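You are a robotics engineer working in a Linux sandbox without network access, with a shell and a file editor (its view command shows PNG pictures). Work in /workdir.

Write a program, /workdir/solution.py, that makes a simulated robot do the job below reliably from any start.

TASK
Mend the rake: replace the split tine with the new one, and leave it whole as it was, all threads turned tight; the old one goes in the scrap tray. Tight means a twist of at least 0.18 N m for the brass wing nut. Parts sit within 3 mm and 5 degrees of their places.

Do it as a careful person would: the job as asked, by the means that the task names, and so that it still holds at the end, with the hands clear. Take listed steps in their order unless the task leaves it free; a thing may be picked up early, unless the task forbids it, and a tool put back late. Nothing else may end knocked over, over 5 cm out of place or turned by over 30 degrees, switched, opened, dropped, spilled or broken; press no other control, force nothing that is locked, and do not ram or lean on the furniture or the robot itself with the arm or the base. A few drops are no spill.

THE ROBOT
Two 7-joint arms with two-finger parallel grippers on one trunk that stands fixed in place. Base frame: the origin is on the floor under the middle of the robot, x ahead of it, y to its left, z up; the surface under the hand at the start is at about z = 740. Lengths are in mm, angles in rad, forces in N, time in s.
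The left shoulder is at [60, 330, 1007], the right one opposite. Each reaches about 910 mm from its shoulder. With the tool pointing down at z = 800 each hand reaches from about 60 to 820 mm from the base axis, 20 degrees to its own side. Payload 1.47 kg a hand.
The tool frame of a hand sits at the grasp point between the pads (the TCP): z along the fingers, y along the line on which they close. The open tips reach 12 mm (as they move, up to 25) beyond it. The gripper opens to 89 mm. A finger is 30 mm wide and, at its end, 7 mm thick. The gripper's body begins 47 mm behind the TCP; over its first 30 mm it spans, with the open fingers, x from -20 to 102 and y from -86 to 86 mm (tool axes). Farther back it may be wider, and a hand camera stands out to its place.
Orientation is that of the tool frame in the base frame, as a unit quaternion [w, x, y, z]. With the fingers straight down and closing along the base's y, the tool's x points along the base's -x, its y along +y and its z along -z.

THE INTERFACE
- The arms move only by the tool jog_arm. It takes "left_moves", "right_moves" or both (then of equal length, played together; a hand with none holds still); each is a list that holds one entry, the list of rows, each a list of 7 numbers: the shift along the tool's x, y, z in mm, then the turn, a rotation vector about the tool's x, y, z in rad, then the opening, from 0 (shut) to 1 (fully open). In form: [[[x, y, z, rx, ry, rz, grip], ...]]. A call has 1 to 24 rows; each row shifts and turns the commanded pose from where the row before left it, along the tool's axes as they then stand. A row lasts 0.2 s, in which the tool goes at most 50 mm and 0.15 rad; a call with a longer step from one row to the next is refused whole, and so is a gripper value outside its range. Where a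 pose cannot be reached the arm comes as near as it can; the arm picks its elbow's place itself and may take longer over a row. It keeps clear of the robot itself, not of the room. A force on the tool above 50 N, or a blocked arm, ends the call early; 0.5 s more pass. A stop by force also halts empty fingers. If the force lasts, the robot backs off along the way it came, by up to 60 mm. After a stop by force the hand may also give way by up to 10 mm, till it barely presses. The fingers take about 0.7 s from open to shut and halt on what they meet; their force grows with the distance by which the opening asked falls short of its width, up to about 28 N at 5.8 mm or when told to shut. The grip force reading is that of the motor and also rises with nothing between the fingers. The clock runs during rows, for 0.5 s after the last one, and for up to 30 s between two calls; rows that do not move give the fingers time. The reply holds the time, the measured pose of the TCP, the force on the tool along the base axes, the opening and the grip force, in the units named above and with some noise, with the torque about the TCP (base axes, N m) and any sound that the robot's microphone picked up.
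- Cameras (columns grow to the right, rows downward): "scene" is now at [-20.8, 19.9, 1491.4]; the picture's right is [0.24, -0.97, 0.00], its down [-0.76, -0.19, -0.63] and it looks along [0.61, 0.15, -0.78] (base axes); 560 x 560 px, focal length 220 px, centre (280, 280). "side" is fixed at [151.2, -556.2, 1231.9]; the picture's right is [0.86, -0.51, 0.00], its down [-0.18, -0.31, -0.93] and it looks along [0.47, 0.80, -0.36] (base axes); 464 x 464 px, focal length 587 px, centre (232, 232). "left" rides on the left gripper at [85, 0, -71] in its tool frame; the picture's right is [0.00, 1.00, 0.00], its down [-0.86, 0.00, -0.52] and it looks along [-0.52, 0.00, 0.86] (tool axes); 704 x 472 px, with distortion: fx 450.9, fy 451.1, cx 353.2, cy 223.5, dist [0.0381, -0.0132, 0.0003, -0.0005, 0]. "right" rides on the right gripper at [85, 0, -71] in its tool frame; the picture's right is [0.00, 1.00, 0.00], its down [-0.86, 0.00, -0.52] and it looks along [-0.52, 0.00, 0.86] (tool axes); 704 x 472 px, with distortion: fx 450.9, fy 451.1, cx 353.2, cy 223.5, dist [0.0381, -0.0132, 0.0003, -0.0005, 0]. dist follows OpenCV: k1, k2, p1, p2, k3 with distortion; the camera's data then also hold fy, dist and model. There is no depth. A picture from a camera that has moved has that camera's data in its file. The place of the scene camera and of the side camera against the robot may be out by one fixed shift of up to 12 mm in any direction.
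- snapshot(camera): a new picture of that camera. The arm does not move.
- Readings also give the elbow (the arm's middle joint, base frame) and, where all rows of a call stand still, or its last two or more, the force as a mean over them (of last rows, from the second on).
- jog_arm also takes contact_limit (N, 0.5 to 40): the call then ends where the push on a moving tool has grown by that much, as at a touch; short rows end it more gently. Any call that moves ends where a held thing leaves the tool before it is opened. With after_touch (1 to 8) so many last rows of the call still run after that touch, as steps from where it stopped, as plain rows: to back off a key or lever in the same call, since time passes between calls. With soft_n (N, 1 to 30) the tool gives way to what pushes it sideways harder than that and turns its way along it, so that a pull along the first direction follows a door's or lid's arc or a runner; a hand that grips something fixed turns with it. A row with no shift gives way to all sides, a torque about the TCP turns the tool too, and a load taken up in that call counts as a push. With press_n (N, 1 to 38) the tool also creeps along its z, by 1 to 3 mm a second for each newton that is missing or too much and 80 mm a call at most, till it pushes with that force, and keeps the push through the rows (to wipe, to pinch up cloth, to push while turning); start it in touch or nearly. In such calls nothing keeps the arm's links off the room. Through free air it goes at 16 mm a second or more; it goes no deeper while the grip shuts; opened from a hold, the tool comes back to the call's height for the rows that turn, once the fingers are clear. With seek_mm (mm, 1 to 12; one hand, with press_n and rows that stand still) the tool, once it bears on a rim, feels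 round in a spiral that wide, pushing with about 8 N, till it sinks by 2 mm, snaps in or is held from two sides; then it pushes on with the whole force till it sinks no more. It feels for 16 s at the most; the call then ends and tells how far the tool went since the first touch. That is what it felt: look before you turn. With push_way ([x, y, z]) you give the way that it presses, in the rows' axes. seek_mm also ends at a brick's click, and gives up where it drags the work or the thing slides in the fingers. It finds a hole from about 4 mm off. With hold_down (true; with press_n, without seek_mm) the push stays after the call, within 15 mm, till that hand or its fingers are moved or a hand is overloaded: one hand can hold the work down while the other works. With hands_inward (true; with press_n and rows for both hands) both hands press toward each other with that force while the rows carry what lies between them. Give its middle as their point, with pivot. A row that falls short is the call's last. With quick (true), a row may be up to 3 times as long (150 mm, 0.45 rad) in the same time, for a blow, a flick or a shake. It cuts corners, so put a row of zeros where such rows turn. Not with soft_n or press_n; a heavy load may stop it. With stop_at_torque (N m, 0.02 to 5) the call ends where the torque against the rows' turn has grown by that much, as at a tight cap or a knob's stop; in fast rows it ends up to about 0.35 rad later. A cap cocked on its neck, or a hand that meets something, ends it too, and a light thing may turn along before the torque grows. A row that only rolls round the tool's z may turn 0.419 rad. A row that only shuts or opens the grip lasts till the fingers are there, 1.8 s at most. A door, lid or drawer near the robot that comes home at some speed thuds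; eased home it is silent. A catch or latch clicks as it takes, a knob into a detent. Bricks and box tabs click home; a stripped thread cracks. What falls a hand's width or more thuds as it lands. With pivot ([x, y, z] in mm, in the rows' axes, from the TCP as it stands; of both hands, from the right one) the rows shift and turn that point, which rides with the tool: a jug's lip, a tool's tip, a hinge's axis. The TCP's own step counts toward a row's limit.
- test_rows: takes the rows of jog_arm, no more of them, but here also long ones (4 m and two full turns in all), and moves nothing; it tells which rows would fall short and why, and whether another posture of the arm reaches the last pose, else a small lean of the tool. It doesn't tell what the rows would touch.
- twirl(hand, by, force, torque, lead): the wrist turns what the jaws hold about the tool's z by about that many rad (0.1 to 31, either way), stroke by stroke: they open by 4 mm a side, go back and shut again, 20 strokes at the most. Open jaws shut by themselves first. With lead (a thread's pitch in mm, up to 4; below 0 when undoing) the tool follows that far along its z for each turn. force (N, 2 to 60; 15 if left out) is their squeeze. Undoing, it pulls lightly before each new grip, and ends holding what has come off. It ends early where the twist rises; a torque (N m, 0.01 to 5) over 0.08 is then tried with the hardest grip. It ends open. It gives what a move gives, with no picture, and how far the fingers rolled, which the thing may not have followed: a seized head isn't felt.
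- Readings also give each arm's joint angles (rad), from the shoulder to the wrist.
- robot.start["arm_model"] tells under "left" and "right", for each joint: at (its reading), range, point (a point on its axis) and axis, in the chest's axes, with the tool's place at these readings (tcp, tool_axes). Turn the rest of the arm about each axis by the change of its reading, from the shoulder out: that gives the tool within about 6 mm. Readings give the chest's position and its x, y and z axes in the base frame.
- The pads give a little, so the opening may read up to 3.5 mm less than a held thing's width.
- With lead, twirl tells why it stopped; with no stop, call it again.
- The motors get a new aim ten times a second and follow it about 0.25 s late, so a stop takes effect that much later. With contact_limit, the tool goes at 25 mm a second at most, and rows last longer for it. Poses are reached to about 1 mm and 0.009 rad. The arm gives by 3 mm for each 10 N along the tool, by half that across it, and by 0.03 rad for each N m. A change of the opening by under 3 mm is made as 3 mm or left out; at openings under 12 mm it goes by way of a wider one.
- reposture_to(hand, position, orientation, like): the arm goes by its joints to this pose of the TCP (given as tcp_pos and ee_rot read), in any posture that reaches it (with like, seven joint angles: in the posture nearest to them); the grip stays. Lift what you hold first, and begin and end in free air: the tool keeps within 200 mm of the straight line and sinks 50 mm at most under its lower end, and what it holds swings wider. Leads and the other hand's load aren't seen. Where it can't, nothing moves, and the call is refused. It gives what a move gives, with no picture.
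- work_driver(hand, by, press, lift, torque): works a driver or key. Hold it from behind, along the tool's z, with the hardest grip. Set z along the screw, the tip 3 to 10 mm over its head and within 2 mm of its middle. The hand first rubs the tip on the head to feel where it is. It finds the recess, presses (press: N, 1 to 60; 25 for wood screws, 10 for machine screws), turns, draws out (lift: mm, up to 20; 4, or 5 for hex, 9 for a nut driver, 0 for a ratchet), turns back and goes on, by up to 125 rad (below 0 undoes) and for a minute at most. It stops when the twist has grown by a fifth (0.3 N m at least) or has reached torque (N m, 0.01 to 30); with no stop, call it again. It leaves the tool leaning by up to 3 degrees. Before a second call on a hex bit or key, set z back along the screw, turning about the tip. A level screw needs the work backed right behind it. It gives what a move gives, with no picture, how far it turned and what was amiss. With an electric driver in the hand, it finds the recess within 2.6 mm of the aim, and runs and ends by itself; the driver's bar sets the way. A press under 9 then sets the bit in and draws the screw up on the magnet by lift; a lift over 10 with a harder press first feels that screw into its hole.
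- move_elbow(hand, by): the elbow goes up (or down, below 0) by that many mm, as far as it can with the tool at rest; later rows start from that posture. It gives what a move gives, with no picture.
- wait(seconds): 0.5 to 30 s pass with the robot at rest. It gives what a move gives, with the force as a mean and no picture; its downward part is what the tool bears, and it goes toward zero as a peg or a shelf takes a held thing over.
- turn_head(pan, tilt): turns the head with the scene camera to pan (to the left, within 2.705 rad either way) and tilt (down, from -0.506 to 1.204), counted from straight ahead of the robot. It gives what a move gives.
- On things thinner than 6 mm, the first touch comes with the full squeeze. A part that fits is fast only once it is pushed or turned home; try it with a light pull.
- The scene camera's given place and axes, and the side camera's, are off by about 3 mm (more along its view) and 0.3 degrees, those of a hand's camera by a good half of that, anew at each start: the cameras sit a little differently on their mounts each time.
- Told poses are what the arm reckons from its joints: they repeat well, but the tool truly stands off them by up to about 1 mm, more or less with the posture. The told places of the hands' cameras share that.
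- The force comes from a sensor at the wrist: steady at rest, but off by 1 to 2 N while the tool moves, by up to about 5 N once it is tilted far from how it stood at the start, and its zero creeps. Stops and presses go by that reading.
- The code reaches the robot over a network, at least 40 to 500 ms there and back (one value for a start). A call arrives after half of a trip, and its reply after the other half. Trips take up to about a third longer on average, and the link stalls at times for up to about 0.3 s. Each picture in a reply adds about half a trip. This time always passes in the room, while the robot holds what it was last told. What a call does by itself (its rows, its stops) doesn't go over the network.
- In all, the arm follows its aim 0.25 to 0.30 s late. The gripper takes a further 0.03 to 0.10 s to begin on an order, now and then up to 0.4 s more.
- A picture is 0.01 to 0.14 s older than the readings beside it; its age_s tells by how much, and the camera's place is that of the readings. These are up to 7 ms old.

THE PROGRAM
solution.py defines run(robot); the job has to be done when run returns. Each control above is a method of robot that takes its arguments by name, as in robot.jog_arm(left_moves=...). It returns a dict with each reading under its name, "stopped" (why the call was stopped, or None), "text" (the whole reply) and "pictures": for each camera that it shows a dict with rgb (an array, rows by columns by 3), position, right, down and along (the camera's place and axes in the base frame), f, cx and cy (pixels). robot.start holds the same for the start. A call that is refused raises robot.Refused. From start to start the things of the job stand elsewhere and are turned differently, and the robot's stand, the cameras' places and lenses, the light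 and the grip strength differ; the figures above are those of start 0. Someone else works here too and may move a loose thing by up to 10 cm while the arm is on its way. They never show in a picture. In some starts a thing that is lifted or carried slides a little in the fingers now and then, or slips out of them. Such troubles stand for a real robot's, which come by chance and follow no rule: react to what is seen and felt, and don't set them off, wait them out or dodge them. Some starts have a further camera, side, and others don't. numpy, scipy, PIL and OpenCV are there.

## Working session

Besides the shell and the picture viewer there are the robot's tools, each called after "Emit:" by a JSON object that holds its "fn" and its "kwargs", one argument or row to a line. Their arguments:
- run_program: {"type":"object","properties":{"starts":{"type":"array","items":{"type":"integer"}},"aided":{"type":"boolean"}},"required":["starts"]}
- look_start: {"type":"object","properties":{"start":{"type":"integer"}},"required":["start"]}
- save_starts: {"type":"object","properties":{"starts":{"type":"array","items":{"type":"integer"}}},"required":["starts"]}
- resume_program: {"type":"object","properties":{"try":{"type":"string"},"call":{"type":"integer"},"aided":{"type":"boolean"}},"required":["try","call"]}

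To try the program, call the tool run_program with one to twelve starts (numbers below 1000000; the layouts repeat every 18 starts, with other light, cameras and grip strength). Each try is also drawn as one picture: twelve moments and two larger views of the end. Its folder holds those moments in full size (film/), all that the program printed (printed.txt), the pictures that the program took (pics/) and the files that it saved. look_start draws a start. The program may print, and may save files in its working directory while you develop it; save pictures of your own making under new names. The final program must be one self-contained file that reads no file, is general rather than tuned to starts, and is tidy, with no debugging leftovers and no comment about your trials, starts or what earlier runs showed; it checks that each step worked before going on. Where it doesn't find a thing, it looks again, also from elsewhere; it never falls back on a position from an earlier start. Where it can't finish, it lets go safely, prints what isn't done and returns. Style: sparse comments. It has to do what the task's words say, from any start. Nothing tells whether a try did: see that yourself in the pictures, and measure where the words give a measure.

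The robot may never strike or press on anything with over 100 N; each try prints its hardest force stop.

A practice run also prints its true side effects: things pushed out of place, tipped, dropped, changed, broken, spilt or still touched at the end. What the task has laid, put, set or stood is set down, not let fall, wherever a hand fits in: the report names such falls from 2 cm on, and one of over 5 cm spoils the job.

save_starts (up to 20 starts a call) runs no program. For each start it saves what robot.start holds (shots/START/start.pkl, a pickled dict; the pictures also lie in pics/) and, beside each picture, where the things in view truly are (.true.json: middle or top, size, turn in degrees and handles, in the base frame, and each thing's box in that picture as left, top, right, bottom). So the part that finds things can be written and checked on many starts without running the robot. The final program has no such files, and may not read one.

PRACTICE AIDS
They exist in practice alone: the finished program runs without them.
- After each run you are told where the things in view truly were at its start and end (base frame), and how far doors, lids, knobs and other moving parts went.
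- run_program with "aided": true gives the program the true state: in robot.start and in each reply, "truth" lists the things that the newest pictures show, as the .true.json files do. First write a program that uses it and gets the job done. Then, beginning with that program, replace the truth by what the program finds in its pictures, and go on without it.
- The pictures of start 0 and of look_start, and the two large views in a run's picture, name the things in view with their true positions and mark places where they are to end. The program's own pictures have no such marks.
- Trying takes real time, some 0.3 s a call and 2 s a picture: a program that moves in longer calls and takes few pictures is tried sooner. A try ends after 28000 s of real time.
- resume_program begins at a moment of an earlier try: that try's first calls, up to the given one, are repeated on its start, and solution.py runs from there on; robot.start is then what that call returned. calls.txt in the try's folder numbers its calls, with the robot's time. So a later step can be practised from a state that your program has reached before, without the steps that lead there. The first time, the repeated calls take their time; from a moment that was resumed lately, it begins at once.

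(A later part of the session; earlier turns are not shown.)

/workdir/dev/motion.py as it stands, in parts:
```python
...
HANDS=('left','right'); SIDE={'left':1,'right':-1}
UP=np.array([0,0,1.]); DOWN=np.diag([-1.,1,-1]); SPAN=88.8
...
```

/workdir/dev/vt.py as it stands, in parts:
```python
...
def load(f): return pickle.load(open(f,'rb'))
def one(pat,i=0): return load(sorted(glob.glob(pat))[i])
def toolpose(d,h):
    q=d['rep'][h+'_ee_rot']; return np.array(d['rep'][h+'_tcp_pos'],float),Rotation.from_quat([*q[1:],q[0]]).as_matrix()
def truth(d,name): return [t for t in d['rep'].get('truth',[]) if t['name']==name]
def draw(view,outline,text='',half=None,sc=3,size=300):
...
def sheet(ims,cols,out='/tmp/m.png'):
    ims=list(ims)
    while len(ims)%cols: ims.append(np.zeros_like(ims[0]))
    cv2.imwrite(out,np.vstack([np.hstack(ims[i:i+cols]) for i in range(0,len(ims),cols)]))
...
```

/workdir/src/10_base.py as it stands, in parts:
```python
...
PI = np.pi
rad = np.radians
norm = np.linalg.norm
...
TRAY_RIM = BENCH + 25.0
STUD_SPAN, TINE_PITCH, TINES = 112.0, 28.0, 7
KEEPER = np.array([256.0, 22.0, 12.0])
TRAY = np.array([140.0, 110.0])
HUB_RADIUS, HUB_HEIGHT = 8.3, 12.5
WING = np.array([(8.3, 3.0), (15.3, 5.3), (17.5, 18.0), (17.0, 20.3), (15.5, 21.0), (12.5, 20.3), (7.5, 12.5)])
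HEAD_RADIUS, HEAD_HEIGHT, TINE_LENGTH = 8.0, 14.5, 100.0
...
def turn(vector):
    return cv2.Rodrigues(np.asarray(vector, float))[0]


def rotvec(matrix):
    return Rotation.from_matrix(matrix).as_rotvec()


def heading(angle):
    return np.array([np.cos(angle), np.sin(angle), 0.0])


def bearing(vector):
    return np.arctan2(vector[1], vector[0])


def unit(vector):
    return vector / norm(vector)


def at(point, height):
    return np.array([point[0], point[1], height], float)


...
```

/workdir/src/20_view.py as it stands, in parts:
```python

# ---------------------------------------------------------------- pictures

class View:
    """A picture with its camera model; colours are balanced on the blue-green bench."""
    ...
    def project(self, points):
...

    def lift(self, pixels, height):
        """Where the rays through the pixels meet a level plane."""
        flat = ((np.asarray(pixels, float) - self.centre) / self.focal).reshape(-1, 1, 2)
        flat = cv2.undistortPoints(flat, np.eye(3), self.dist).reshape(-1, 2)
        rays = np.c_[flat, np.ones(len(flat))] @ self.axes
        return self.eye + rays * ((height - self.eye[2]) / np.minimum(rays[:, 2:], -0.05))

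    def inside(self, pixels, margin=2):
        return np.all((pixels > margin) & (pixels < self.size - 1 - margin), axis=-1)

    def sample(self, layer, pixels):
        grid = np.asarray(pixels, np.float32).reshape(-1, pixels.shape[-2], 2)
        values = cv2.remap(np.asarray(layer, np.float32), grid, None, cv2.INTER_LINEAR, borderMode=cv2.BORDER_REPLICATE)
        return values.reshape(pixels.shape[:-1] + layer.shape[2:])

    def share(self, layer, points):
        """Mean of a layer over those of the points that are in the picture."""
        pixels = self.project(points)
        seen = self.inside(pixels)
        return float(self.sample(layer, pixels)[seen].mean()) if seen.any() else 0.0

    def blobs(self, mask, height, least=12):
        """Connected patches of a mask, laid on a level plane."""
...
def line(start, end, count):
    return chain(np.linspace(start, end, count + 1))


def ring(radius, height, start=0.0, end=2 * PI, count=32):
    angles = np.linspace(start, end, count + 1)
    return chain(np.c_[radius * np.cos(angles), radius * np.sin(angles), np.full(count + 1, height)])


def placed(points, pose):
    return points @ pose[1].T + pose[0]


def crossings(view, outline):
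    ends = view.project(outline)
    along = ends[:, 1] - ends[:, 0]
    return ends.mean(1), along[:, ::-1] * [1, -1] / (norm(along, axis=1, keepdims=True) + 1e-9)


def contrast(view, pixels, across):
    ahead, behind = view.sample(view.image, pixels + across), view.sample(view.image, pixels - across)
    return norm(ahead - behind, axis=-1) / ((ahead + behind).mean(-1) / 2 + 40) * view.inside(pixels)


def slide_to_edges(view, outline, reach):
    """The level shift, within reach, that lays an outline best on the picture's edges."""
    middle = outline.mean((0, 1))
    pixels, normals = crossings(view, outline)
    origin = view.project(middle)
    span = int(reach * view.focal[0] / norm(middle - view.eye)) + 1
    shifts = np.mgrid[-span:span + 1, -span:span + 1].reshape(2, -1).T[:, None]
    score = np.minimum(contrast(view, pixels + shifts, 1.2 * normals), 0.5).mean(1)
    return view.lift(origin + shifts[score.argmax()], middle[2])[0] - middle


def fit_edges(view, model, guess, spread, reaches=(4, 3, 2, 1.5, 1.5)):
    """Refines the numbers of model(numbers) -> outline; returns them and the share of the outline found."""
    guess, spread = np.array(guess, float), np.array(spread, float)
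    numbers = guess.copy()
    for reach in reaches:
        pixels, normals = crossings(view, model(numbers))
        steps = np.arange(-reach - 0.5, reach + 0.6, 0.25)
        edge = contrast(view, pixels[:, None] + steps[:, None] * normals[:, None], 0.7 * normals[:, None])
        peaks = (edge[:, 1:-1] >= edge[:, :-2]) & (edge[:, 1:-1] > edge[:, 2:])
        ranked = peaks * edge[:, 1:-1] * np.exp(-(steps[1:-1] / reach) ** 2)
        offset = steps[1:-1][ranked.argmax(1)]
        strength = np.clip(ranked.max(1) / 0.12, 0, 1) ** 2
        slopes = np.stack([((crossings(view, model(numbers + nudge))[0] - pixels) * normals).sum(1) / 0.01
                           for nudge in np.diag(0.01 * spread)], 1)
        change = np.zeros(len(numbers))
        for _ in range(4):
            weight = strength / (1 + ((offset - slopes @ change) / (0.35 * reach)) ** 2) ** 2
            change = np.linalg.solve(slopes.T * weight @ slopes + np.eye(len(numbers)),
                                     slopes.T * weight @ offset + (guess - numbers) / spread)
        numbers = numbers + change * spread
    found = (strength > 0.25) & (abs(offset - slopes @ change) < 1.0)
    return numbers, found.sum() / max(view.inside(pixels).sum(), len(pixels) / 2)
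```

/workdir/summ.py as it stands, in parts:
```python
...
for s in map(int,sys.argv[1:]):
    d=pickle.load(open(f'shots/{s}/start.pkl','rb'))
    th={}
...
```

View /tmp/m.png

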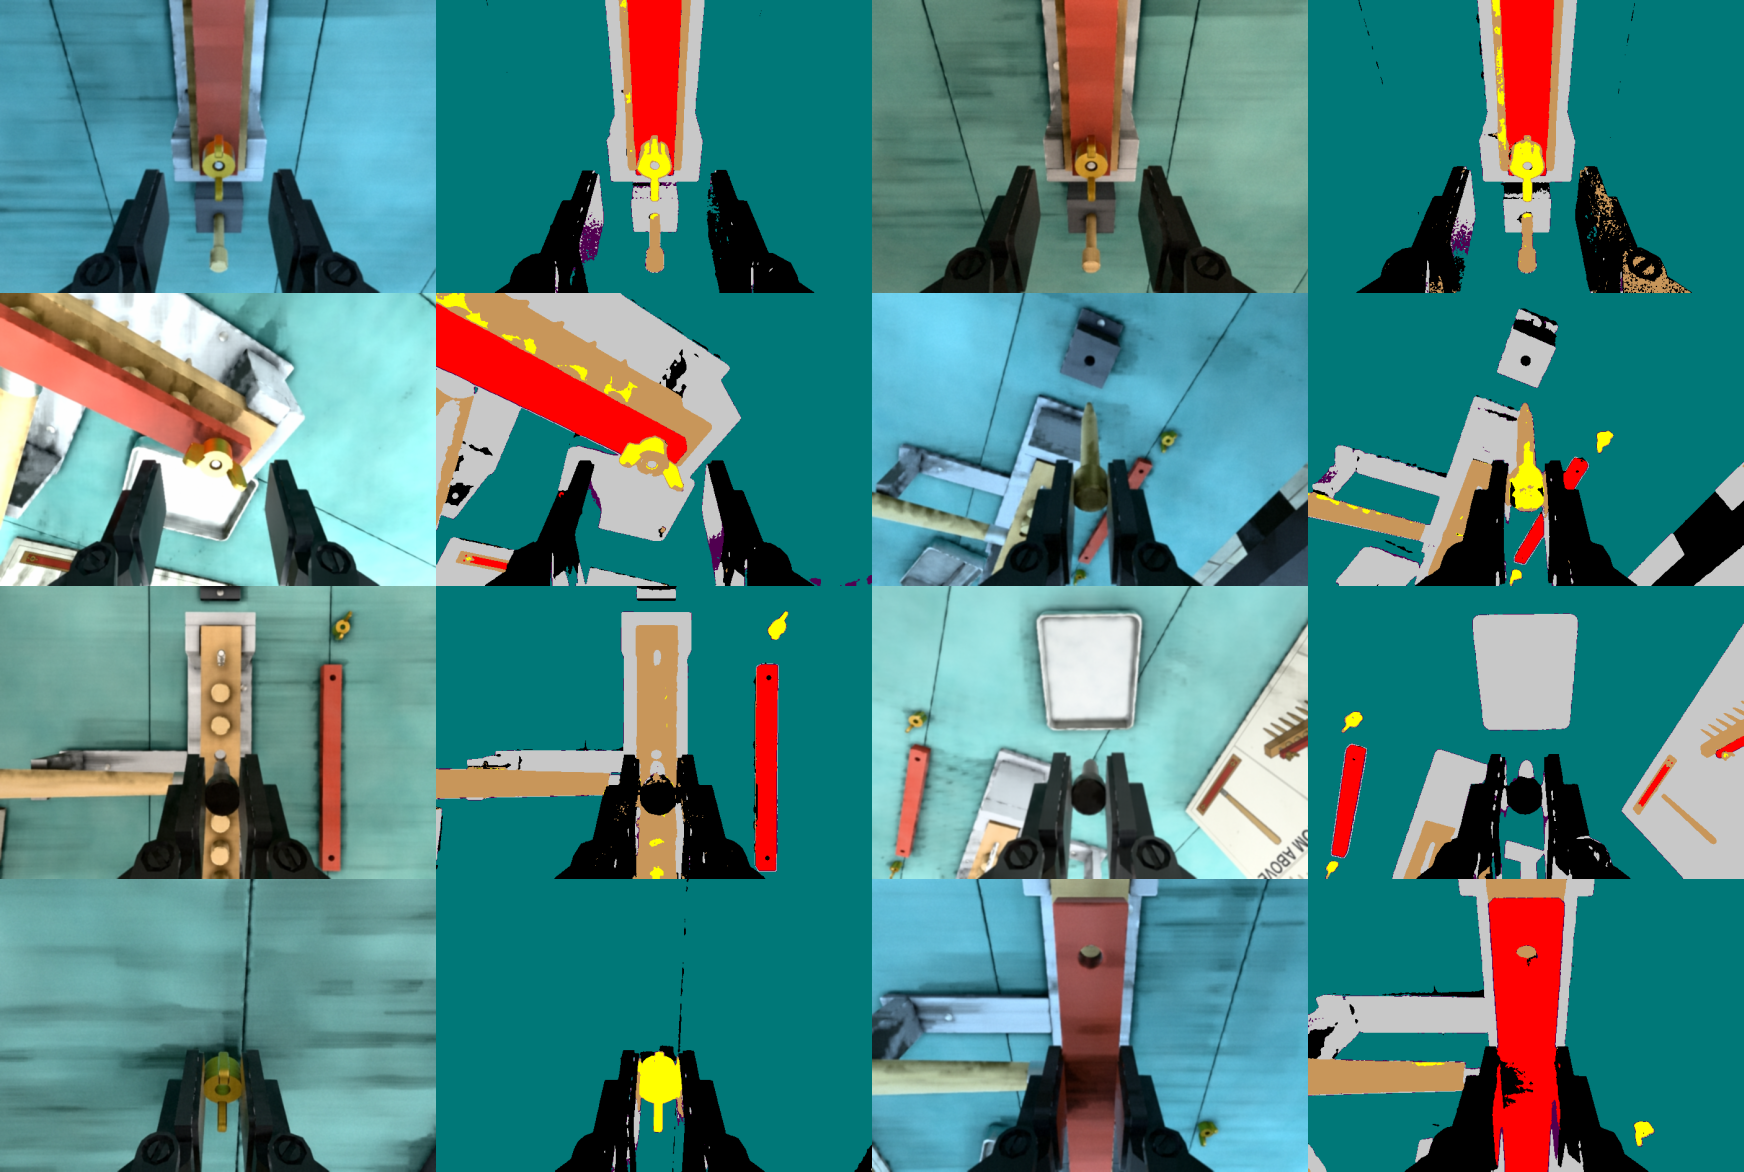

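```bash
cd /workdir; cat > /tmp/t.py <<'E'
exec(open('dev/vt.py').read())
ims=[]
def hub(r1=HUB_RADIUS,r2=3.2): return np.vstack([ring(r1,0,count=40),ring(r2,0,count=24)])
for s in (0,2,5,12):
  for h in HANDS:
    ds=[one(f'runs/006_start{s}/*_{n}_{h}.pkl') for n in ('nut270','nut90','nutlow')]
    g=at(toolpose(ds[0],h)[0],886.5); out=[]; A=[];B=[]
    for d in ds:
        v=View(d['pic']); c=g+slide_to_edges(v,hub()+g,6)
        m=lambda x: hub(x[2],x[3])+at(x,886.5)
        x,q=fit_edges(v,m,[*c[:2],8.3,3.2],[2,2,1,1]); out.append((x,q))
        ray=unit(at(x,886.5)-v.eye); Pm=np.eye(3)-np.outer(ray,ray)
        A.append(np.c_[Pm[:,:2],-Pm@v.axes.T]); B.append(Pm@(v.eye-886.5*UP))
    A=np.vstack(A);B=np.concatenate(B); sol=np.linalg.lstsq(A,B,rcond=None)[0]
    print(s,h,'pos',sol[:2]-truth(ds[0],'brass wing nut')[0]['centre'][:2] if 0 else sol[:2],'err',sol[2:],'res',np.abs(A@sol-B).max().round(3),'q',[round(o[1],2) for o in out])
    rr=[]
    for d in ds:
        v=View(d['pic'],sol[2:]); x,q=fit_edges(v,m,[*sol[:2],8.3,3.2],[2,2,1,1]); rr.append(x[2:]); 
    print('     radii',np.array(rr).ravel())
    ims.append(draw(v,m(x),f'{s}{h}'))
sheet(ims,4)
E
python3 /tmp/t.py; dev/lg 006_start2 60 90 | cut -c1-150
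```

```text
0 left pos [570.42 191.63] err [-1.81  1.56 -2.84] res 0.015 q [np.float64(0.88), np.float64(0.89), np.float64(0.86)]
     radii [8.46 3.13 8.33 3.16 8.21 3.18]
0 right pos [570.17 -32.88] err [ 0.25 -0.72  1.47] res 0.011 q [np.float64(0.89), np.float64(0.92), np.float64(0.89)]
     radii [8.43 3.18 8.45 3.15 8.4  3.14]
2 left pos [670.58  41.97] err [0.82 1.42 0.6 ] res 0.025 q [np.float64(0.91), np.float64(0.88), np.float64(0.91)]
     radii [8.46 3.23 8.47 3.18 8.36 3.2 ]
2 right pos [ 669.83 -181.98] err [ 0.38 -0.27 -0.48] res 0.008 q [np.float64(0.92), np.float64(0.89), np.float64(0.84)]
     radii [8.43 3.13 8.47 3.14 8.47 3.11]
5 left pos [670.55 141.63] err [-1.28 -0.22  0.6 ] res 0.026 q [np.float64(0.92), np.float64(0.89), np.float64(0.92)]
     radii [8.45 3.19 8.38 3.21 8.32 3.19]
5 right pos [670.52 -83.66] err [ 0.75  0.85 -0.21] res 0.017 q [np.float64(0.94), np.float64(0.94), np.float64(0.88)]
     radii [8.41 3.13 8.44 3.16 8.33 3.15]
12 left pos [570.41  -8.45] err [0.91 0.5  2.5 ] res 0.014 q [np.float64(0.91), np.float64(0.88), np.float64(0.88)]
     radii [8.45 3.11 8.3  3.16 8.26 3.15]
12 right pos [ 569.94 -232.15] err [-1.62 -2.21 -2.26] res 0.045 q [np.float64(0.92), np.float64(0.91), np.float64(0.83)]
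     radii [8.52 3.23 8.52 3.22 8.5  3.24]
60 go t=130.0 l p=[670.1 -91.6 937.9] e=[0.1 0.89 -0.25] yaw=90.2 l=[-30. -0.04] F=[-0.5 0.2 0.1] T=[-0.01 -0.07 0.04] w=16.0 gf=27.6
 T split tine [670.0 -98.0 873.0] -90.0 0 [823.0 923.0]
61 go t=131.6 l p=[670.6 -91.2 997.2] e=[0.6 1.29 -0.95] yaw=90.2 l=[-30. -0.04] F=[-0.5 0.1 0.0] T=[0.0 -0.07 0.04] w=16.0 gf=27.8
 T split tine [670.0 -98.0 932.0] -90.0 0 [882.0 982.0]
axis [-0.22 -0.73 -0.64] e [-0.29 -0.96 0.]
63 go t=136.5 l p=[620.2 215.9 998.9] e=[0.2 0.1 -1.1] yaw=252.8 l=[-0.09 -0.07] F=[-0.3 -0.1 0.0] T=[0.03 -0.07 0.0] w=16.0 gf=28.2
65 go t=138.3 l p=[743.2 217.1 922.2] e=[0. 0. 0.] yaw=252.9 l=[-14.77 4.52] F=[-0.6 0.8 -0.2] T=[-0.09 -0.1 0.03] w=16.0 gf=28.4
 >> left hand out of reach approached as far as the arm can: row 4 (row 4: the arm is stretched; short by 7.0 mm and 0.017 rad)
67 go t=139.8 l p=[750.4 217.4 900.2] e=[0. 0. 0.] yaw=253.3 l=[-14.77 4.06] F=[0.6 0.2 -0.1] T=[-0.02 0.02 -0.01] w=16.0 gf=27.7
 >> left hand out of reach approached as far as the arm can: row 1 (row 1: the arm is stretched; short by 12.0 mm and 0.0 rad)
 T split tine [739.0 178.0 850.0] 73.0 45 [809.0 891.0]
 T scrap tray [771.0 180.0 752.0] -107.0 0 [740.0 765.0]
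68 go t=141.6 l p=[755.1 220.3 881.5] e=[0. 0. 0.] yaw=253.3 l=[-14.77 4.06] F=[-0.6 0.0 0.4] T=[0.01 -0.09 0.03] w=16.0 gf=28.4
 >> left hand out of reach approached as far as the arm can: row 6 (row 6: the arm is stretched; short by 5.0 mm and 0.0 rad)
 T split tine [743.0 180.0 831.0] 73.0 45 [790.0 872.0]
 T scrap tray [771.0 180.0 752.0] -107.0 0 [740.0 765.0]
69 go t=143.5 l p=[759.6 222.3 862.6] e=[0. 0. 0.] yaw=253.2 l=[-14.8 3.75] F=[-0.4 0.4 0.6] T=[-0.03 -0.07 0.01] w=16.0 gf=27.5
 >> left hand out of reach approached as far as the arm can: row 6 (row 6: the arm is stretched; short by 5.0 mm and 0.0 rad)
 T split tine [748.0 183.0 812.0] 73.0 45 [771.0 853.0]
 T scrap tray [771.0 180.0 752.0] -107.0 0 [740.0 765.0]
70 go t=145.3 l p=[763.5 225.8 844.4] e=[0. 0. 0.] yaw=253.3 l=[-14.93 3.5] F=[-0.6 0.1 0.3] T=[0.0 -0.09 0.02] w=16.0 gf=28.0
 >> left hand out of reach approached as far as the arm can: row 6 (row 6: the arm is stretched; short by 4.0 mm and 0.0 rad)
 T split tine [752.0 186.0 794.0] 73.0 45 [752.0 835.0]
 T scrap tray [771.0 180.0 752.0] -107.0 0 [740.0 765.0]
72 grip t=146.4 l p=[763.5 225.8 844.4] e=[0. 0. 0.] yaw=253.3 l=[-14.93 3.5] F=[-0.5 0.1 0.4] T=[0.0 -0.08 0.02] w=29.7 gf=0.0
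73 go t=147.4 l p=[761.6 226.1 866.3] e=[0. 0. 0.] yaw=253.3 l=[-14.82 3.15] F=[0.5 0.6 0.1] T=[-0.07 0.06 -0.01] w=29.7 gf=0.1
 >> left hand out of reach approached as far as the arm can: row 1 (row 1: the arm is stretched; short by 12.0 mm and 0.0 rad)
 T split tine [753.0 199.0 750.0] -8.0 87 [738.0 763.0]
 T scrap tray [771.0 180.0 752.0] -107.0 0 [740.0 765.0]
75 go2 t=149.0 l p=[759.5 225.6 886.4] e=[0. 0. 0.] yaw=253.3 l=[-14.93 2.92] F=[-0.5 0.1 0.3] T=[0.0 -0.07 0.02] w=29.7 gf=0.0
75 go2 t=149.0 r p=[399. -299.8 999.5] e=[0. 0. 0.] yaw=112.4 l=[-0.13 -0.19] F=[0.2 0.2 0.3] T=[-0.03 0.03 -0.01] w=40.0 gf=0.0
 >> left hand out of reach approached as far as the arm can: row 1 (row 1: the arm is stretched; short by 21.0 mm and 0.0 rad)
77 go t=154.3 r p=[669.9 -323.1 863.4] e=[-0.1 0.36 -0.22] yaw=112.4 l=[-0.13 -0.19] F=[0.2 0.2 0.1] T=[-0.03 0.03 -0.02] w=40.0 gf=0.1
79 grip t=155.6 r p=[669.8 -323.1 863.5] e=[-0.2 0.36 -0.12] yaw=112.4 l=[-0.13 -0.19] F=[0.2 0.2 0.3] T=[-0.04 0.04 -0.02] w=16.0 gf=27.7
81 go t=157.7 r p=[669.3 -323.2 873.4] e=[-0.7 0.26 -0.22] yaw=112.4 l=[-0.13 -0.19] F=[0.2 0.2 0.1] T=[-0.03 0.03 -0.02] w=16.0 gf=27.9
82 go t=160.1 r p=[669.5 -323.2 1014.1] e=[-0.5 0.26 0.48] yaw=112.4 l=[-0.13 -0.19] F=[0.3 0.3 0.0] T=[-0.04 0.05 -0.01] w=16.0 gf=27.6
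84 go t=162.4 r p=[669.9 -101.2 972.4] e=[-0.1 0.26 -0.22] yaw=112.4 l=[-0.13 -0.19] F=[0.4 0.1 0.2] T=[-0.02 0.06 -0.01] w=16.0 gf=27.6
86 insert t=167.4 r p=[669.4 -100.6 877.6] e=[0. 0. 0.] yaw=112.4 l=[-0.03 -0.25] F=[1.4 3.0 1.1] T=[0.02 0.02 -0.01] w=16.0 gf=28.0
 >> stopped in row 20 (right hand): touch
 T tine [669.0 13.0 812.0] -90.0 0 [762.0 862.0]
 T tine [669.0 -15.0 812.0] -90.0 0 [762.0 862.0]
 T tine [669.0 -43.0 812.0] -90.0 0 [762.0 862.0]
 T tine [669.0 -71.0 812.0] -90.0 0 [762.0 862.0]
 T tine [669.0 -98.0 812.0] -90.0 2 [762.0 863.0]
 T tine [669.0 -127.0 812.0] -90.0 0 [762.0 862.0]
 T tine [670.0 -155.0 812.0] -90.0 0 [762.0 862.0]
88 grip t=168.5 r p=[670.1 -101.9 877.8] e=[0.7 -1.3 0.2] yaw=112.4 l=[-0.03 -0.25] F=[0.3 0.3 -0.1] T=[-0.05 0.04 -0.02] w=33.6 gf=0.0
89 go t=169.9 r p=[670. -102.1 923.4] e=[0. -0.64 0.78] yaw=112.4 l=[-0.03 -0.25] F=[0.4 0.4 0.2] T=[-0.08 0.07 -0.01] w=33.6 gf=0.1
 T tine [669.0 13.0 812.0] -90.0 0 [762.0 862.0]
 T tine [669.0 -15.0 812.0] -90.0 0 [762.0 862.0]
 T tine [669.0 -43.0 812.0] -90.0 0 [762.0 862.0]
 T tine [669.0 -71.0 812.0] -90.0 0 [762.0 862.0]
 T tine [669.0 -99.0 812.0] -88.0 0 [762.0 862.0]
 T tine [669.0 -127.0 812.0] -90.0 0 [762.0 862.0]
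 T tine [670.0 -155.0 812.0] -90.0 0 [762.0 862.0]
```

```bash
cd /workdir; cat > /tmp/t.py <<'E'
exec(open('dev/vt.py').read())
ims=[]
for s in range(18):
    d=load(f'shots/{s}/start.pkl'); v=View(d['pictures']['scene'])
    G=np.stack(np.meshgrid(np.arange(1250,150,-3.6),np.arange(650,-450,-3.6),indexing='ij'),-1); G=np.dstack([G,np.full(G.shape[:2],740)])
    im=v.sample(v.image,v.project(G))[:,:,::-1].clip(0,255).astype(np.uint8).copy()
    for x in (400,600,800,1000): cv2.putText(im,str(x),(0,int((1250-x)/3.6)),0,0.3,(0,255,255))
    cv2.putText(im,str(s),(280,12),0,0.4,(0,255,255)); ims.append(im)
sheet(ims,6)
E
python3 /tmp/t.py
```

```text
(no output)
```

View /tmp/m.png

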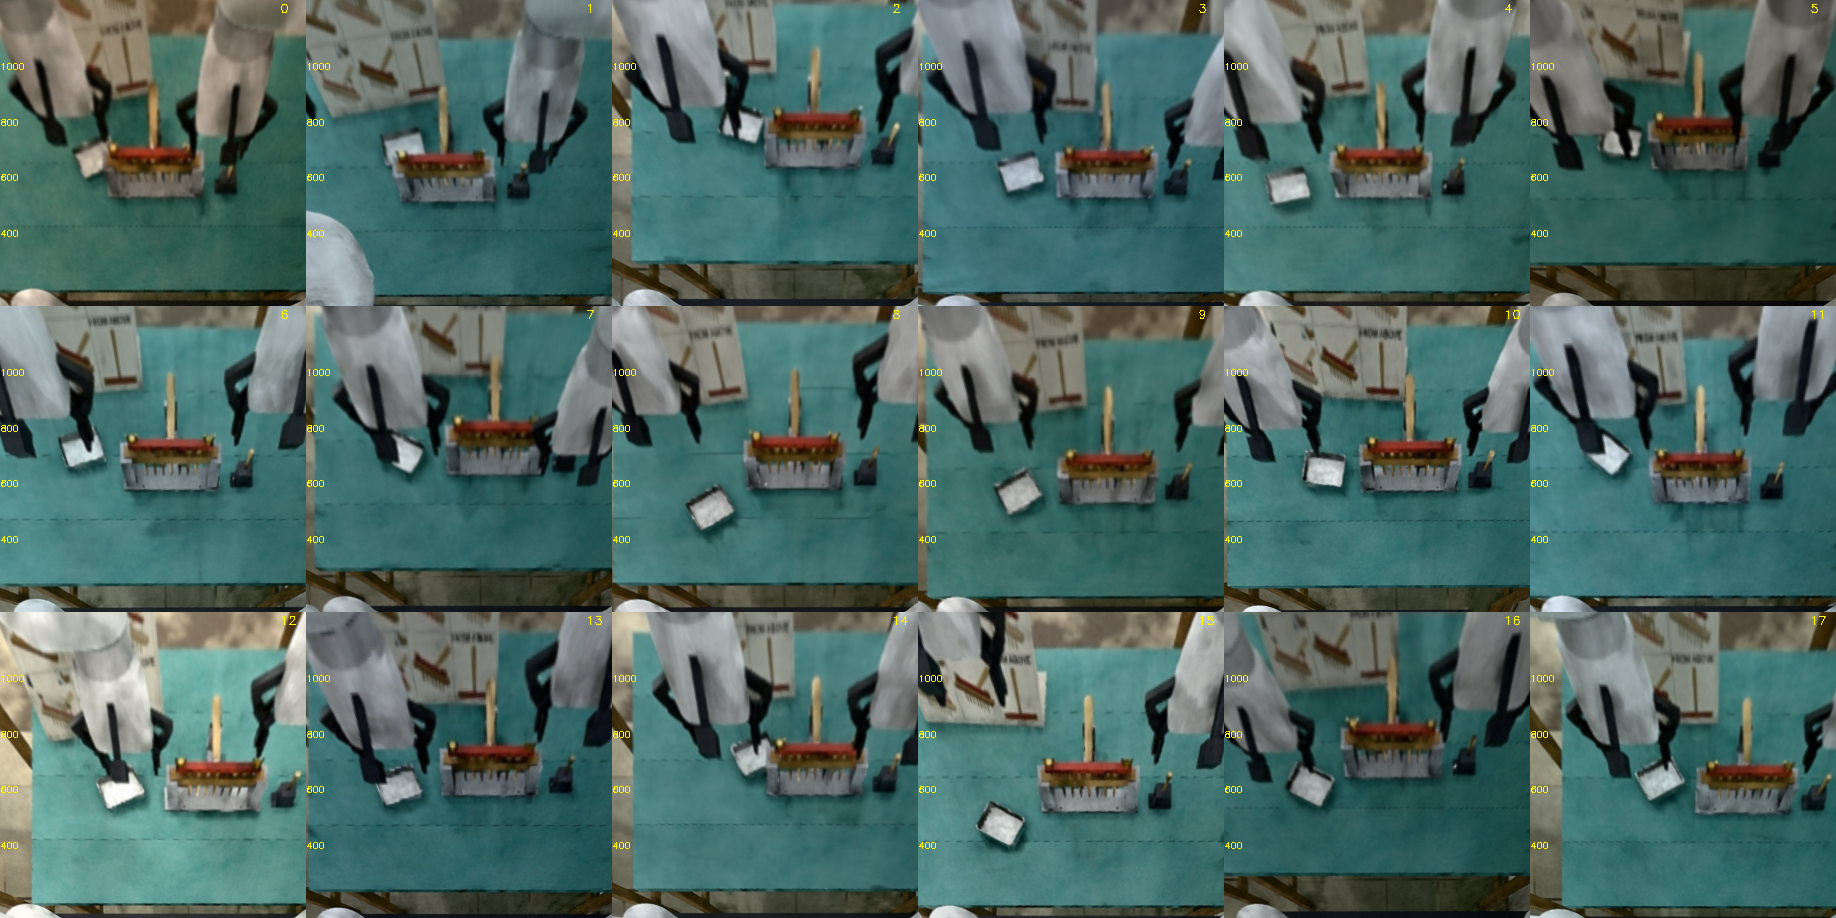

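```bash
cd /workdir; cat > /tmp/t.py <<'E'
exec(open('dev/vt.py').read())
ims=[]
B=[((-31,31),(-170,170),(0,8)),((-26,26),(128,162),(0,102)),((-26,26),(-162,-128),(0,102)),((-18,18),(-145,145),(20,122)),((-11,11),(-130,130),(122,155)),
   ((0,250),(-14,14),(80,146)),((0,175),(-16,16),(0,8)),((135,170),(-20,20),(0,125))]
def boxl(b,c):
    P=np.array([[x,y,z] for x in b[0] for y in b[1] for z in b[2]],float)+c
    return [(P[i],P[j]) for i in range(8) for j in range(i) if bin(i^j).count('1')==1]
c=np.array([570,80,740.])
for v,k in ((View(load('shots/0/start.pkl')['pictures']['side']),2),(View(one('runs/006_start0/*oldup*')['pic']),1.4),(View(one('runs/006_start0/*tray_left*')['pic']),1.4),(View(load('shots/0/start.pkl')['pictures']['right']),1.4)):
    im=cv2.resize(v.image[:,:,::-1].clip(0,255).astype(np.uint8),None,fx=k,fy=k)
    for b in B:
        for p,q in boxl(b,c):
            pts=v.project(np.linspace(p,q,8))*k; cv2.polylines(im,[pts.astype(np.int32)],False,(255,0,255),1)
    im=im[-660:,:900]; ims.append(im)
sheet(ims,2)
E
python3 /tmp/t.py
```

```text
(no output)
```

View /tmp/m.png

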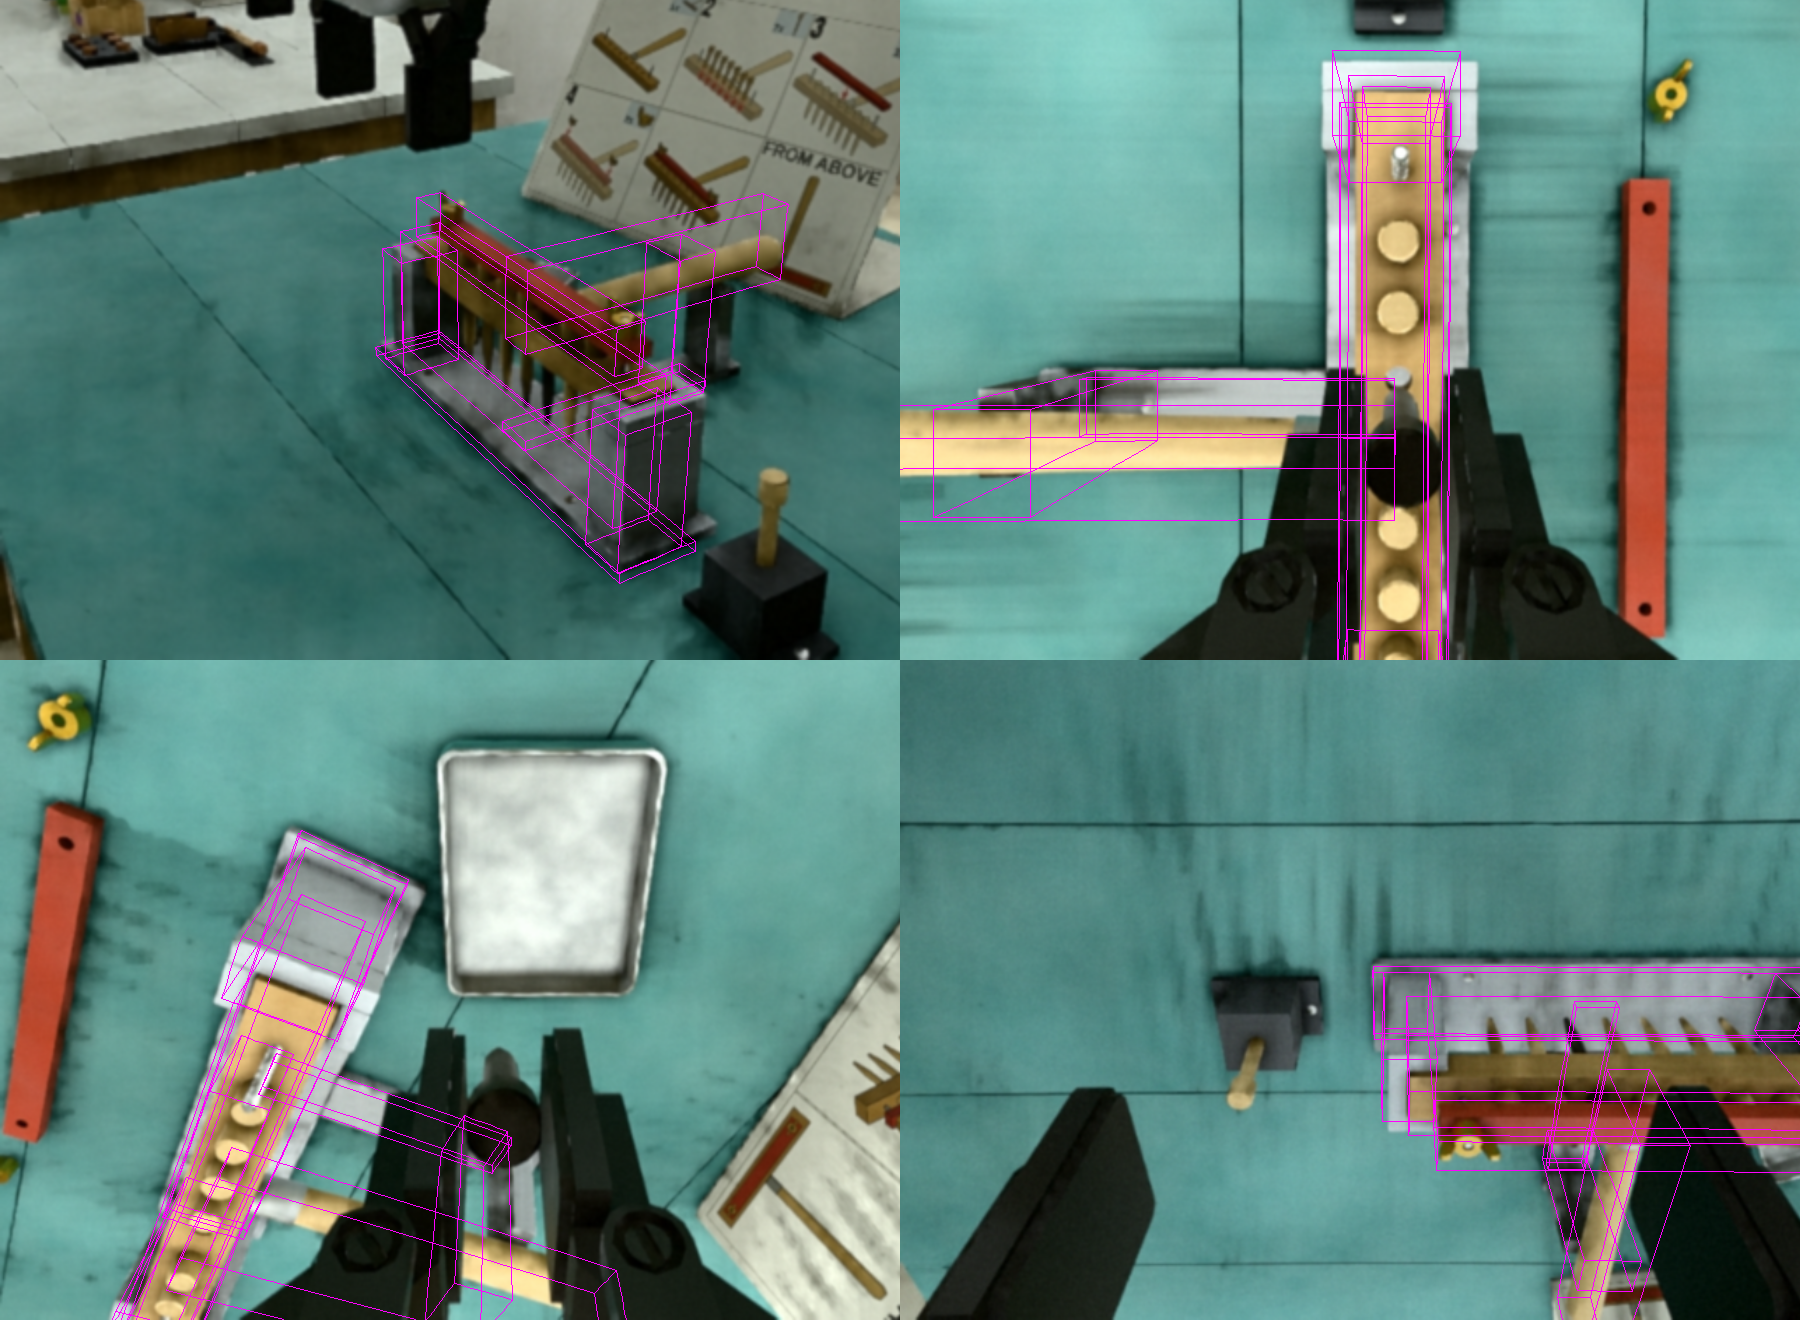

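```bash
cd /workdir; cat > src/30_parts.py <<'E'

# ---------------------------------------------------------------- the parts in a picture
# A pose is (position, rotation). A nut's origin is under its hub, the keeper's in the middle of its top face,
# a tine's on top of its head; z is up when they sit on the rake, x runs along the wings or the keeper.

def upright(point, yaw=0.0):
    return np.asarray(point, float), turn(yaw * UP)


def local(point, pose):
    return (point - pose[0]) @ pose[1]


def hub_outline():
    return np.vstack([ring(HUB_RADIUS, HUB_HEIGHT, count=40), ring(3.17, HUB_HEIGHT, count=24)])


def wing_outline(eye):
    """The edges of both wings that are in view from the eye."""
    pieces = []
    for end in (1, -1):
        for face in (1.85, -1.85):
            corners = [(end * r, face, z) for r, z in WING[1 if face * eye[1] > 2 or end * eye[0] > 40 else 2:]]
            pieces += [line(a, b, 1 + int(norm(np.subtract(a, b)) / 2.5)) for a, b in zip(corners, corners[1:])]
    return np.vstack(pieces)


def flanks(eye, stations, count):
    """The two sides of a round body, given as (radius, height) pairs."""
    side = heading(bearing(eye) + PI / 2)
    return np.vstack([line(way * r0 * side + z0 * UP, way * r1 * side + z1 * UP, count)
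                      for way in (1, -1) for (r0, z0), (r1, z1) in zip(stations, stations[1:])])


def nut_outline(eye):
    front = bearing(eye)
    return np.vstack([hub_outline(), wing_outline(eye), ring(HUB_RADIUS, 0.0, front - 1.3, front + 1.3, 14)])


def stud_outline(eye, length):
    back = bearing(eye) + PI
    return np.vstack([flanks(eye, [(3.0, -1.0), (3.0, 2 - length)], 10), ring(2.9, -0.7, back - 1.5, back + 1.5, 14)])


def keeper_outline(eye, start=-KEEPER[0] / 2):
    """Edges and holes of the keeper, from start to its end."""
    length, width, thickness = KEEPER / [2, 2, 1]
    count = int((length - start) / 5)
    pieces = [line((start, y, 0), (length, y, 0), count) for y in (width, -width)]
    if abs(eye[1]) > width:
        y = np.sign(eye[1]) * width
        pieces.append(line((start, y, -thickness), (length, y, -thickness), count))
    for end in (1, -1):
        if end * length >= start:
            pieces += [line((end * length, 1 - width, 0), (end * length, width - 1, 0), 12),
                       ring(3.65, 0.0, count=24) + end * STUD_SPAN * X]
    return np.vstack(pieces)


def tine_outline(eye):
    return np.vstack([ring(HEAD_RADIUS, -0.3), flanks(eye, [(HEAD_RADIUS, 0.0), (HEAD_RADIUS, -HEAD_HEIGHT)], 3),
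                      flanks(eye, [(5.0, -28.0), (5.0, -73.0), (1.8, -TINE_LENGTH)], 9),
                      ring(1.8, -TINE_LENGTH, bearing(eye) - 1.5, bearing(eye) + 1.5, 8)])


def tray_outline():
    x, y = TRAY / 2
    return np.vstack([line((12 - x, way * y, 0), (x - 12, way * y, 0), 24) for way in (1, -1)]
                     + [line((way * x, 12 - y, 0), (way * x, y - 12, 0), 18) for way in (1, -1)])


def fit_level(view, outline, point, yaw, spread, reaches=(4, 3, 2, 1.5, 1.5)):
    """Fits place and yaw of a level thing; returns them and the share of its outline found."""
    numbers, found = fit_edges(view, lambda n: placed(outline, upright(at(n, point[2]), n[2])),
                               [*point[:2], yaw], spread, reaches)
    return at(numbers, point[2]), numbers[2], found


def fit_held(view, outline_from, tool, grasp, tilts=(0.0,), shift=0.0):
    """Fits the pose of a thing in the tool's frame; the pads leave it free to slide and to swing between them."""
    def pose_of(numbers):
        return grasp[0] + numbers[:3], turn(numbers[3] * Y) @ turn(numbers[4] * UP) @ turn(numbers[5] * X) @ grasp[1]

    def model(numbers):
        return placed(placed(outline, pose_of(numbers)), tool)

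    best = None
    for tilt in tilts:
        guess = np.array([0, 0, 0, tilt, 0, 0.0])
        outline = outline_from(local(local(view.eye, tool), pose_of(guess)))
        if shift:
            guess[:3] = slide_to_edges(view, model(guess), shift, tool[1][:, 2]) @ tool[1]
        numbers, found = fit_edges(view, model, guess, [1.5, 0.5, 1.0, 0.04, 0.02, 0.005], (6, 4, 3, 2, 1.5, 1.5))
        if best is None or found > best[1]:
            best = pose_of(numbers), found
    return best


def see_nut(view, point, reach):
    """An upright nut near a point of its base: (place, yaw of the wings), or None."""
    point = point + slide_to_edges(view, hub_outline() + point, reach)
    point, _, found = fit_level(view, hub_outline(), point, 0.0, [2, 2, 0.001])
    if found < 0.55 or view.share(view.yellow, ring(5.7, HUB_HEIGHT)[:, 0] + point) < 0.5:
        return None
    ridge = np.array([(end * r, 0, z) for end in (1, -1) for r, z in [(11, 17), (12.5, 19), (14, 20), (16, 20), (16, 16)]])

    def fits(yaw):
        pose = upright(point, yaw)
        pixels, normals = crossings(view, placed(wing_outline(local(view.eye, pose)), pose))
        edges = np.minimum(contrast(view, pixels, 1.2 * normals), 0.4).mean()
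        return view.share(brass, placed(ridge, pose)) + 3 * edges

    brass = view.brass.astype(np.float32)
    return point, max(rad(np.arange(0, 180, 2)), key=fits)


def see_stud(view, point, length, reach=3):
    """The top of a stud that stands so far out of the keeper or the beam, or None."""
    outline = stud_outline(view.eye - point, length)
    point = point + slide_to_edges(view, outline + point, reach)
    point, _, found = fit_level(view, outline, point, 0.0, [2, 2, 0.001], (3, 2, 1.5, 1.5))
    return point if found > 0.55 and view.share(view.grey, [point - k * UP for k in range(6)]) > 0.4 else None


def see_head(view, point, reach):
    """The top of a standing tine's head, or None."""
    outline = ring(HEAD_RADIUS, -0.3)
    point = point + slide_to_edges(view, outline + point, reach)
    point, _, found = fit_level(view, outline, point, 0.0, [2, 2, 0.001], (3, 2, 1.5, 1.5))
    return point if found > 0.55 else None


def see_keeper(view, point, yaw, spread=(3, 3, 0.02)):
    """A level keeper near a guess: (middle of its top, yaw), or None."""
    outline = keeper_outline(local(view.eye, upright(point, yaw)))
    point, yaw, found = fit_level(view, outline, point, yaw, spread, (12, 8, 5, 3, 2, 1.5))
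    return (point, yaw) if found > 0.5 else None


def spot_keeper(view, height):
    """The whole keeper as a long red patch, or None."""
    patches = [blob for blob in view.blobs(view.red, height - 3, 60) if blob.whole and blob.width < 50]
    return min((blob for blob in patches if 205 < blob.length < 285), key=lambda b: abs(b.length - 256), default=None)


def spot_tray(view, hidden):
    """The tray as a bright rectangle with bench around it: (middle of its rim, yaw), or None."""
    step = 3.0
    grid = np.mgrid[150:1000:step, -700:700:step, TRAY_RIM:TRAY_RIM + 1].transpose(1, 2, 3, 0)[:, :, 0]
    pixels = view.project(grid)
    marks = ((view.grey & (view.light > 0.5)).astype(np.float32) - view.bench) * ~hidden
    chart = view.sample(marks, pixels) * view.inside(pixels).astype(np.float32)
    offsets = np.mgrid[-36:37, -36:37].transpose(1, 2, 0) * step
    best = (0.4, None, 0.0)
    for yaw in rad(np.arange(0, 180, 6)):
        beyond = (abs(offsets @ turn(yaw * UP)[:2, :2]) - TRAY / 2).max(2)
        within, around = (beyond < -2) & (beyond > -30), (beyond > 3) & (beyond < 20)
        scores = [cv2.filter2D(chart, -1, (zone / zone.sum()).astype(np.float32), borderType=cv2.BORDER_CONSTANT)
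                  for zone in (within, around)]
        score = np.minimum(scores[0], -1.3 * scores[1]) + 0.2 * (scores[0] - scores[1])
        index = np.unravel_index(score.argmax(), score.shape)
        if score[index] > best[0]:
            best = (score[index], grid[index], yaw)
    if best[1] is None:
        return None
    point, yaw, found = fit_level(view, tray_outline(), best[1], best[2], [4, 4, 0.06], (8, 5, 3, 2, 2))
    return (point, yaw) if found > 0.4 else None

E
python3 - <<'E'
import re
p='/workdir/src/20_view.py'; s=open(p).read()
old=s[s.index('def slide_to_edges'):s.index('def fit_edges')]
new='''def slide_to_edges(view, outline, reach, normal=UP):
    """The shift within a plane, up to about reach, that lays an outline best on the picture's edges."""
    middle = outline.mean((0, 1))
    pixels, normals = crossings(view, outline)
    origin = view.project(middle)
    span = int(reach * view.focal[0] / norm(middle - view.eye)) + 1
    shifts = np.mgrid[-span:span + 1, -span:span + 1].reshape(2, -1).T[:, None]
    score = np.minimum(contrast(view, pixels + shifts, 1.2 * normals), 0.4).mean(1)
    ray = view.rays(origin + shifts[score.argmax()])[0]
    return view.eye + ray * ((middle - view.eye) @ normal) / (ray @ normal) - middle


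'''
s=s.replace(old,new)
old=s[s.index('    def lift'):s.index('    def inside')]
new='''    def rays(self, pixels):
        flat = ((np.asarray(pixels, float) - self.centre) / self.focal).reshape(-1, 1, 2)
        flat = cv2.undistortPoints(flat, np.eye(3), self.dist).reshape(-1, 2)
        return np.c_[flat, np.ones(len(flat))] @ self.axes

    def lift(self, pixels, height):
        """Where the rays through the pixels meet a level plane."""
        rays = self.rays(pixels)
        return self.eye + rays * ((height - self.eye[2]) / np.minimum(rays[:, 2:], -0.05))

'''
s=s.replace(old,new); open(p,'w').write(s)
p='/workdir/src/10_base.py'; s=open(p).read(); s=s.replace('HUB_RADIUS, HUB_HEIGHT = 8.3','HUB_RADIUS, HUB_HEIGHT = 8.4'); open(p,'w').write(s)
E
cat >> dev/vt.py <<'E'
def calib(s,h,run='006'):
    ds=[one(f'runs/{run}_start{s}/*_{n}_{h}.pkl') for n in ('nut270','nut90','nutlow')]
    g=at(toolpose(ds[0],h)[0],874); A=[];B=[]
    for d in ds:
        v=View(d['pic']); x=see_nut(v,g,8)[0]+12.5*UP
        ray=unit(x-v.eye); Pm=np.eye(3)-np.outer(ray,ray)
        A.append(np.c_[Pm[:,:2],-Pm@v.axes.T]); B.append(Pm@(v.eye-886.5*UP))
    sol=np.linalg.lstsq(np.vstack(A),np.concatenate(B),rcond=None)[0]
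    return at(sol,874),sol[2:]
E
cat > /tmp/t.py <<'E'
exec(open('dev/vt.py').read())
ims=[]
for s in (0,2,5,12):
  for h in HANDS:
    n,e=calib(s,h); R=f'runs/006_start{s}/'
    d=one(R+f'*_stud_{h}.pkl'); v=View(d['pic'],e); p=see_stud(v,at(n,886),12); ims.append(draw(v,stud_outline(v.eye-p,12)+p,f'{s}{h} {p-at(n,886)}',size=220))
    d=one(R+f'*_barestud_{h}.pkl'); v=View(d['pic'],e); p2=see_stud(v,at(n,886),38.5); 
    if p2 is None: print('no bare'); p2=at(n,886)
    ims.append(draw(v,stud_outline(v.eye-p2,38.5)+p2,f'{p2-at(n,886)}',size=220))
    d=one(R+f'*_nutparked_{h}.pkl'); v=View(d['pic'],e); t0=time.time(); r=see_nut(v,at(toolpose(d,h)[0],740),10); t0=time.time()-t0
    tr=min(truth(d,'brass wing nut'),key=lambda t:norm(r[0]-t['centre'])); pose=upright(*r)
    ims.append(draw(v,placed(nut_outline(local(v.eye,pose)),pose),f"{(r[0]-tr['centre'])[:2]}\n{np.degrees(r[1]):.0f} {tr['yaw']%180} {t0:.2f}s",size=220))
    d=one(R+f'*_nutheld_{h}.pkl'); v=View(d['pic'],e); tool=toolpose(d,h); t0=time.time()
    g=(np.array([0,0,26.]),tool[1].T@pose[1]); g2,q=fit_held(v,nut_outline,tool,g,shift=3); t0=time.time()-t0
    ims.append(draw(v,placed(placed(nut_outline(local(local(v.eye,tool),g2)),g2),tool),f"{g2[0]} {q:.2f}\n{np.degrees(rotvec(g2[1]@g[1].T))} {t0:.2f}s",size=220))
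sheet(ims,8)
E
python3 /tmp/t.py
```

```text
Traceback (most recent call last):
  File "/tmp/t.py", line 5, in <module>
    n,e=calib(s,h); R=f'runs/006_start{s}/'
        ~~~~~^^^^^
  File "<string>", line 32, in calib
TypeError: 'NoneType' object is not subscriptable
```

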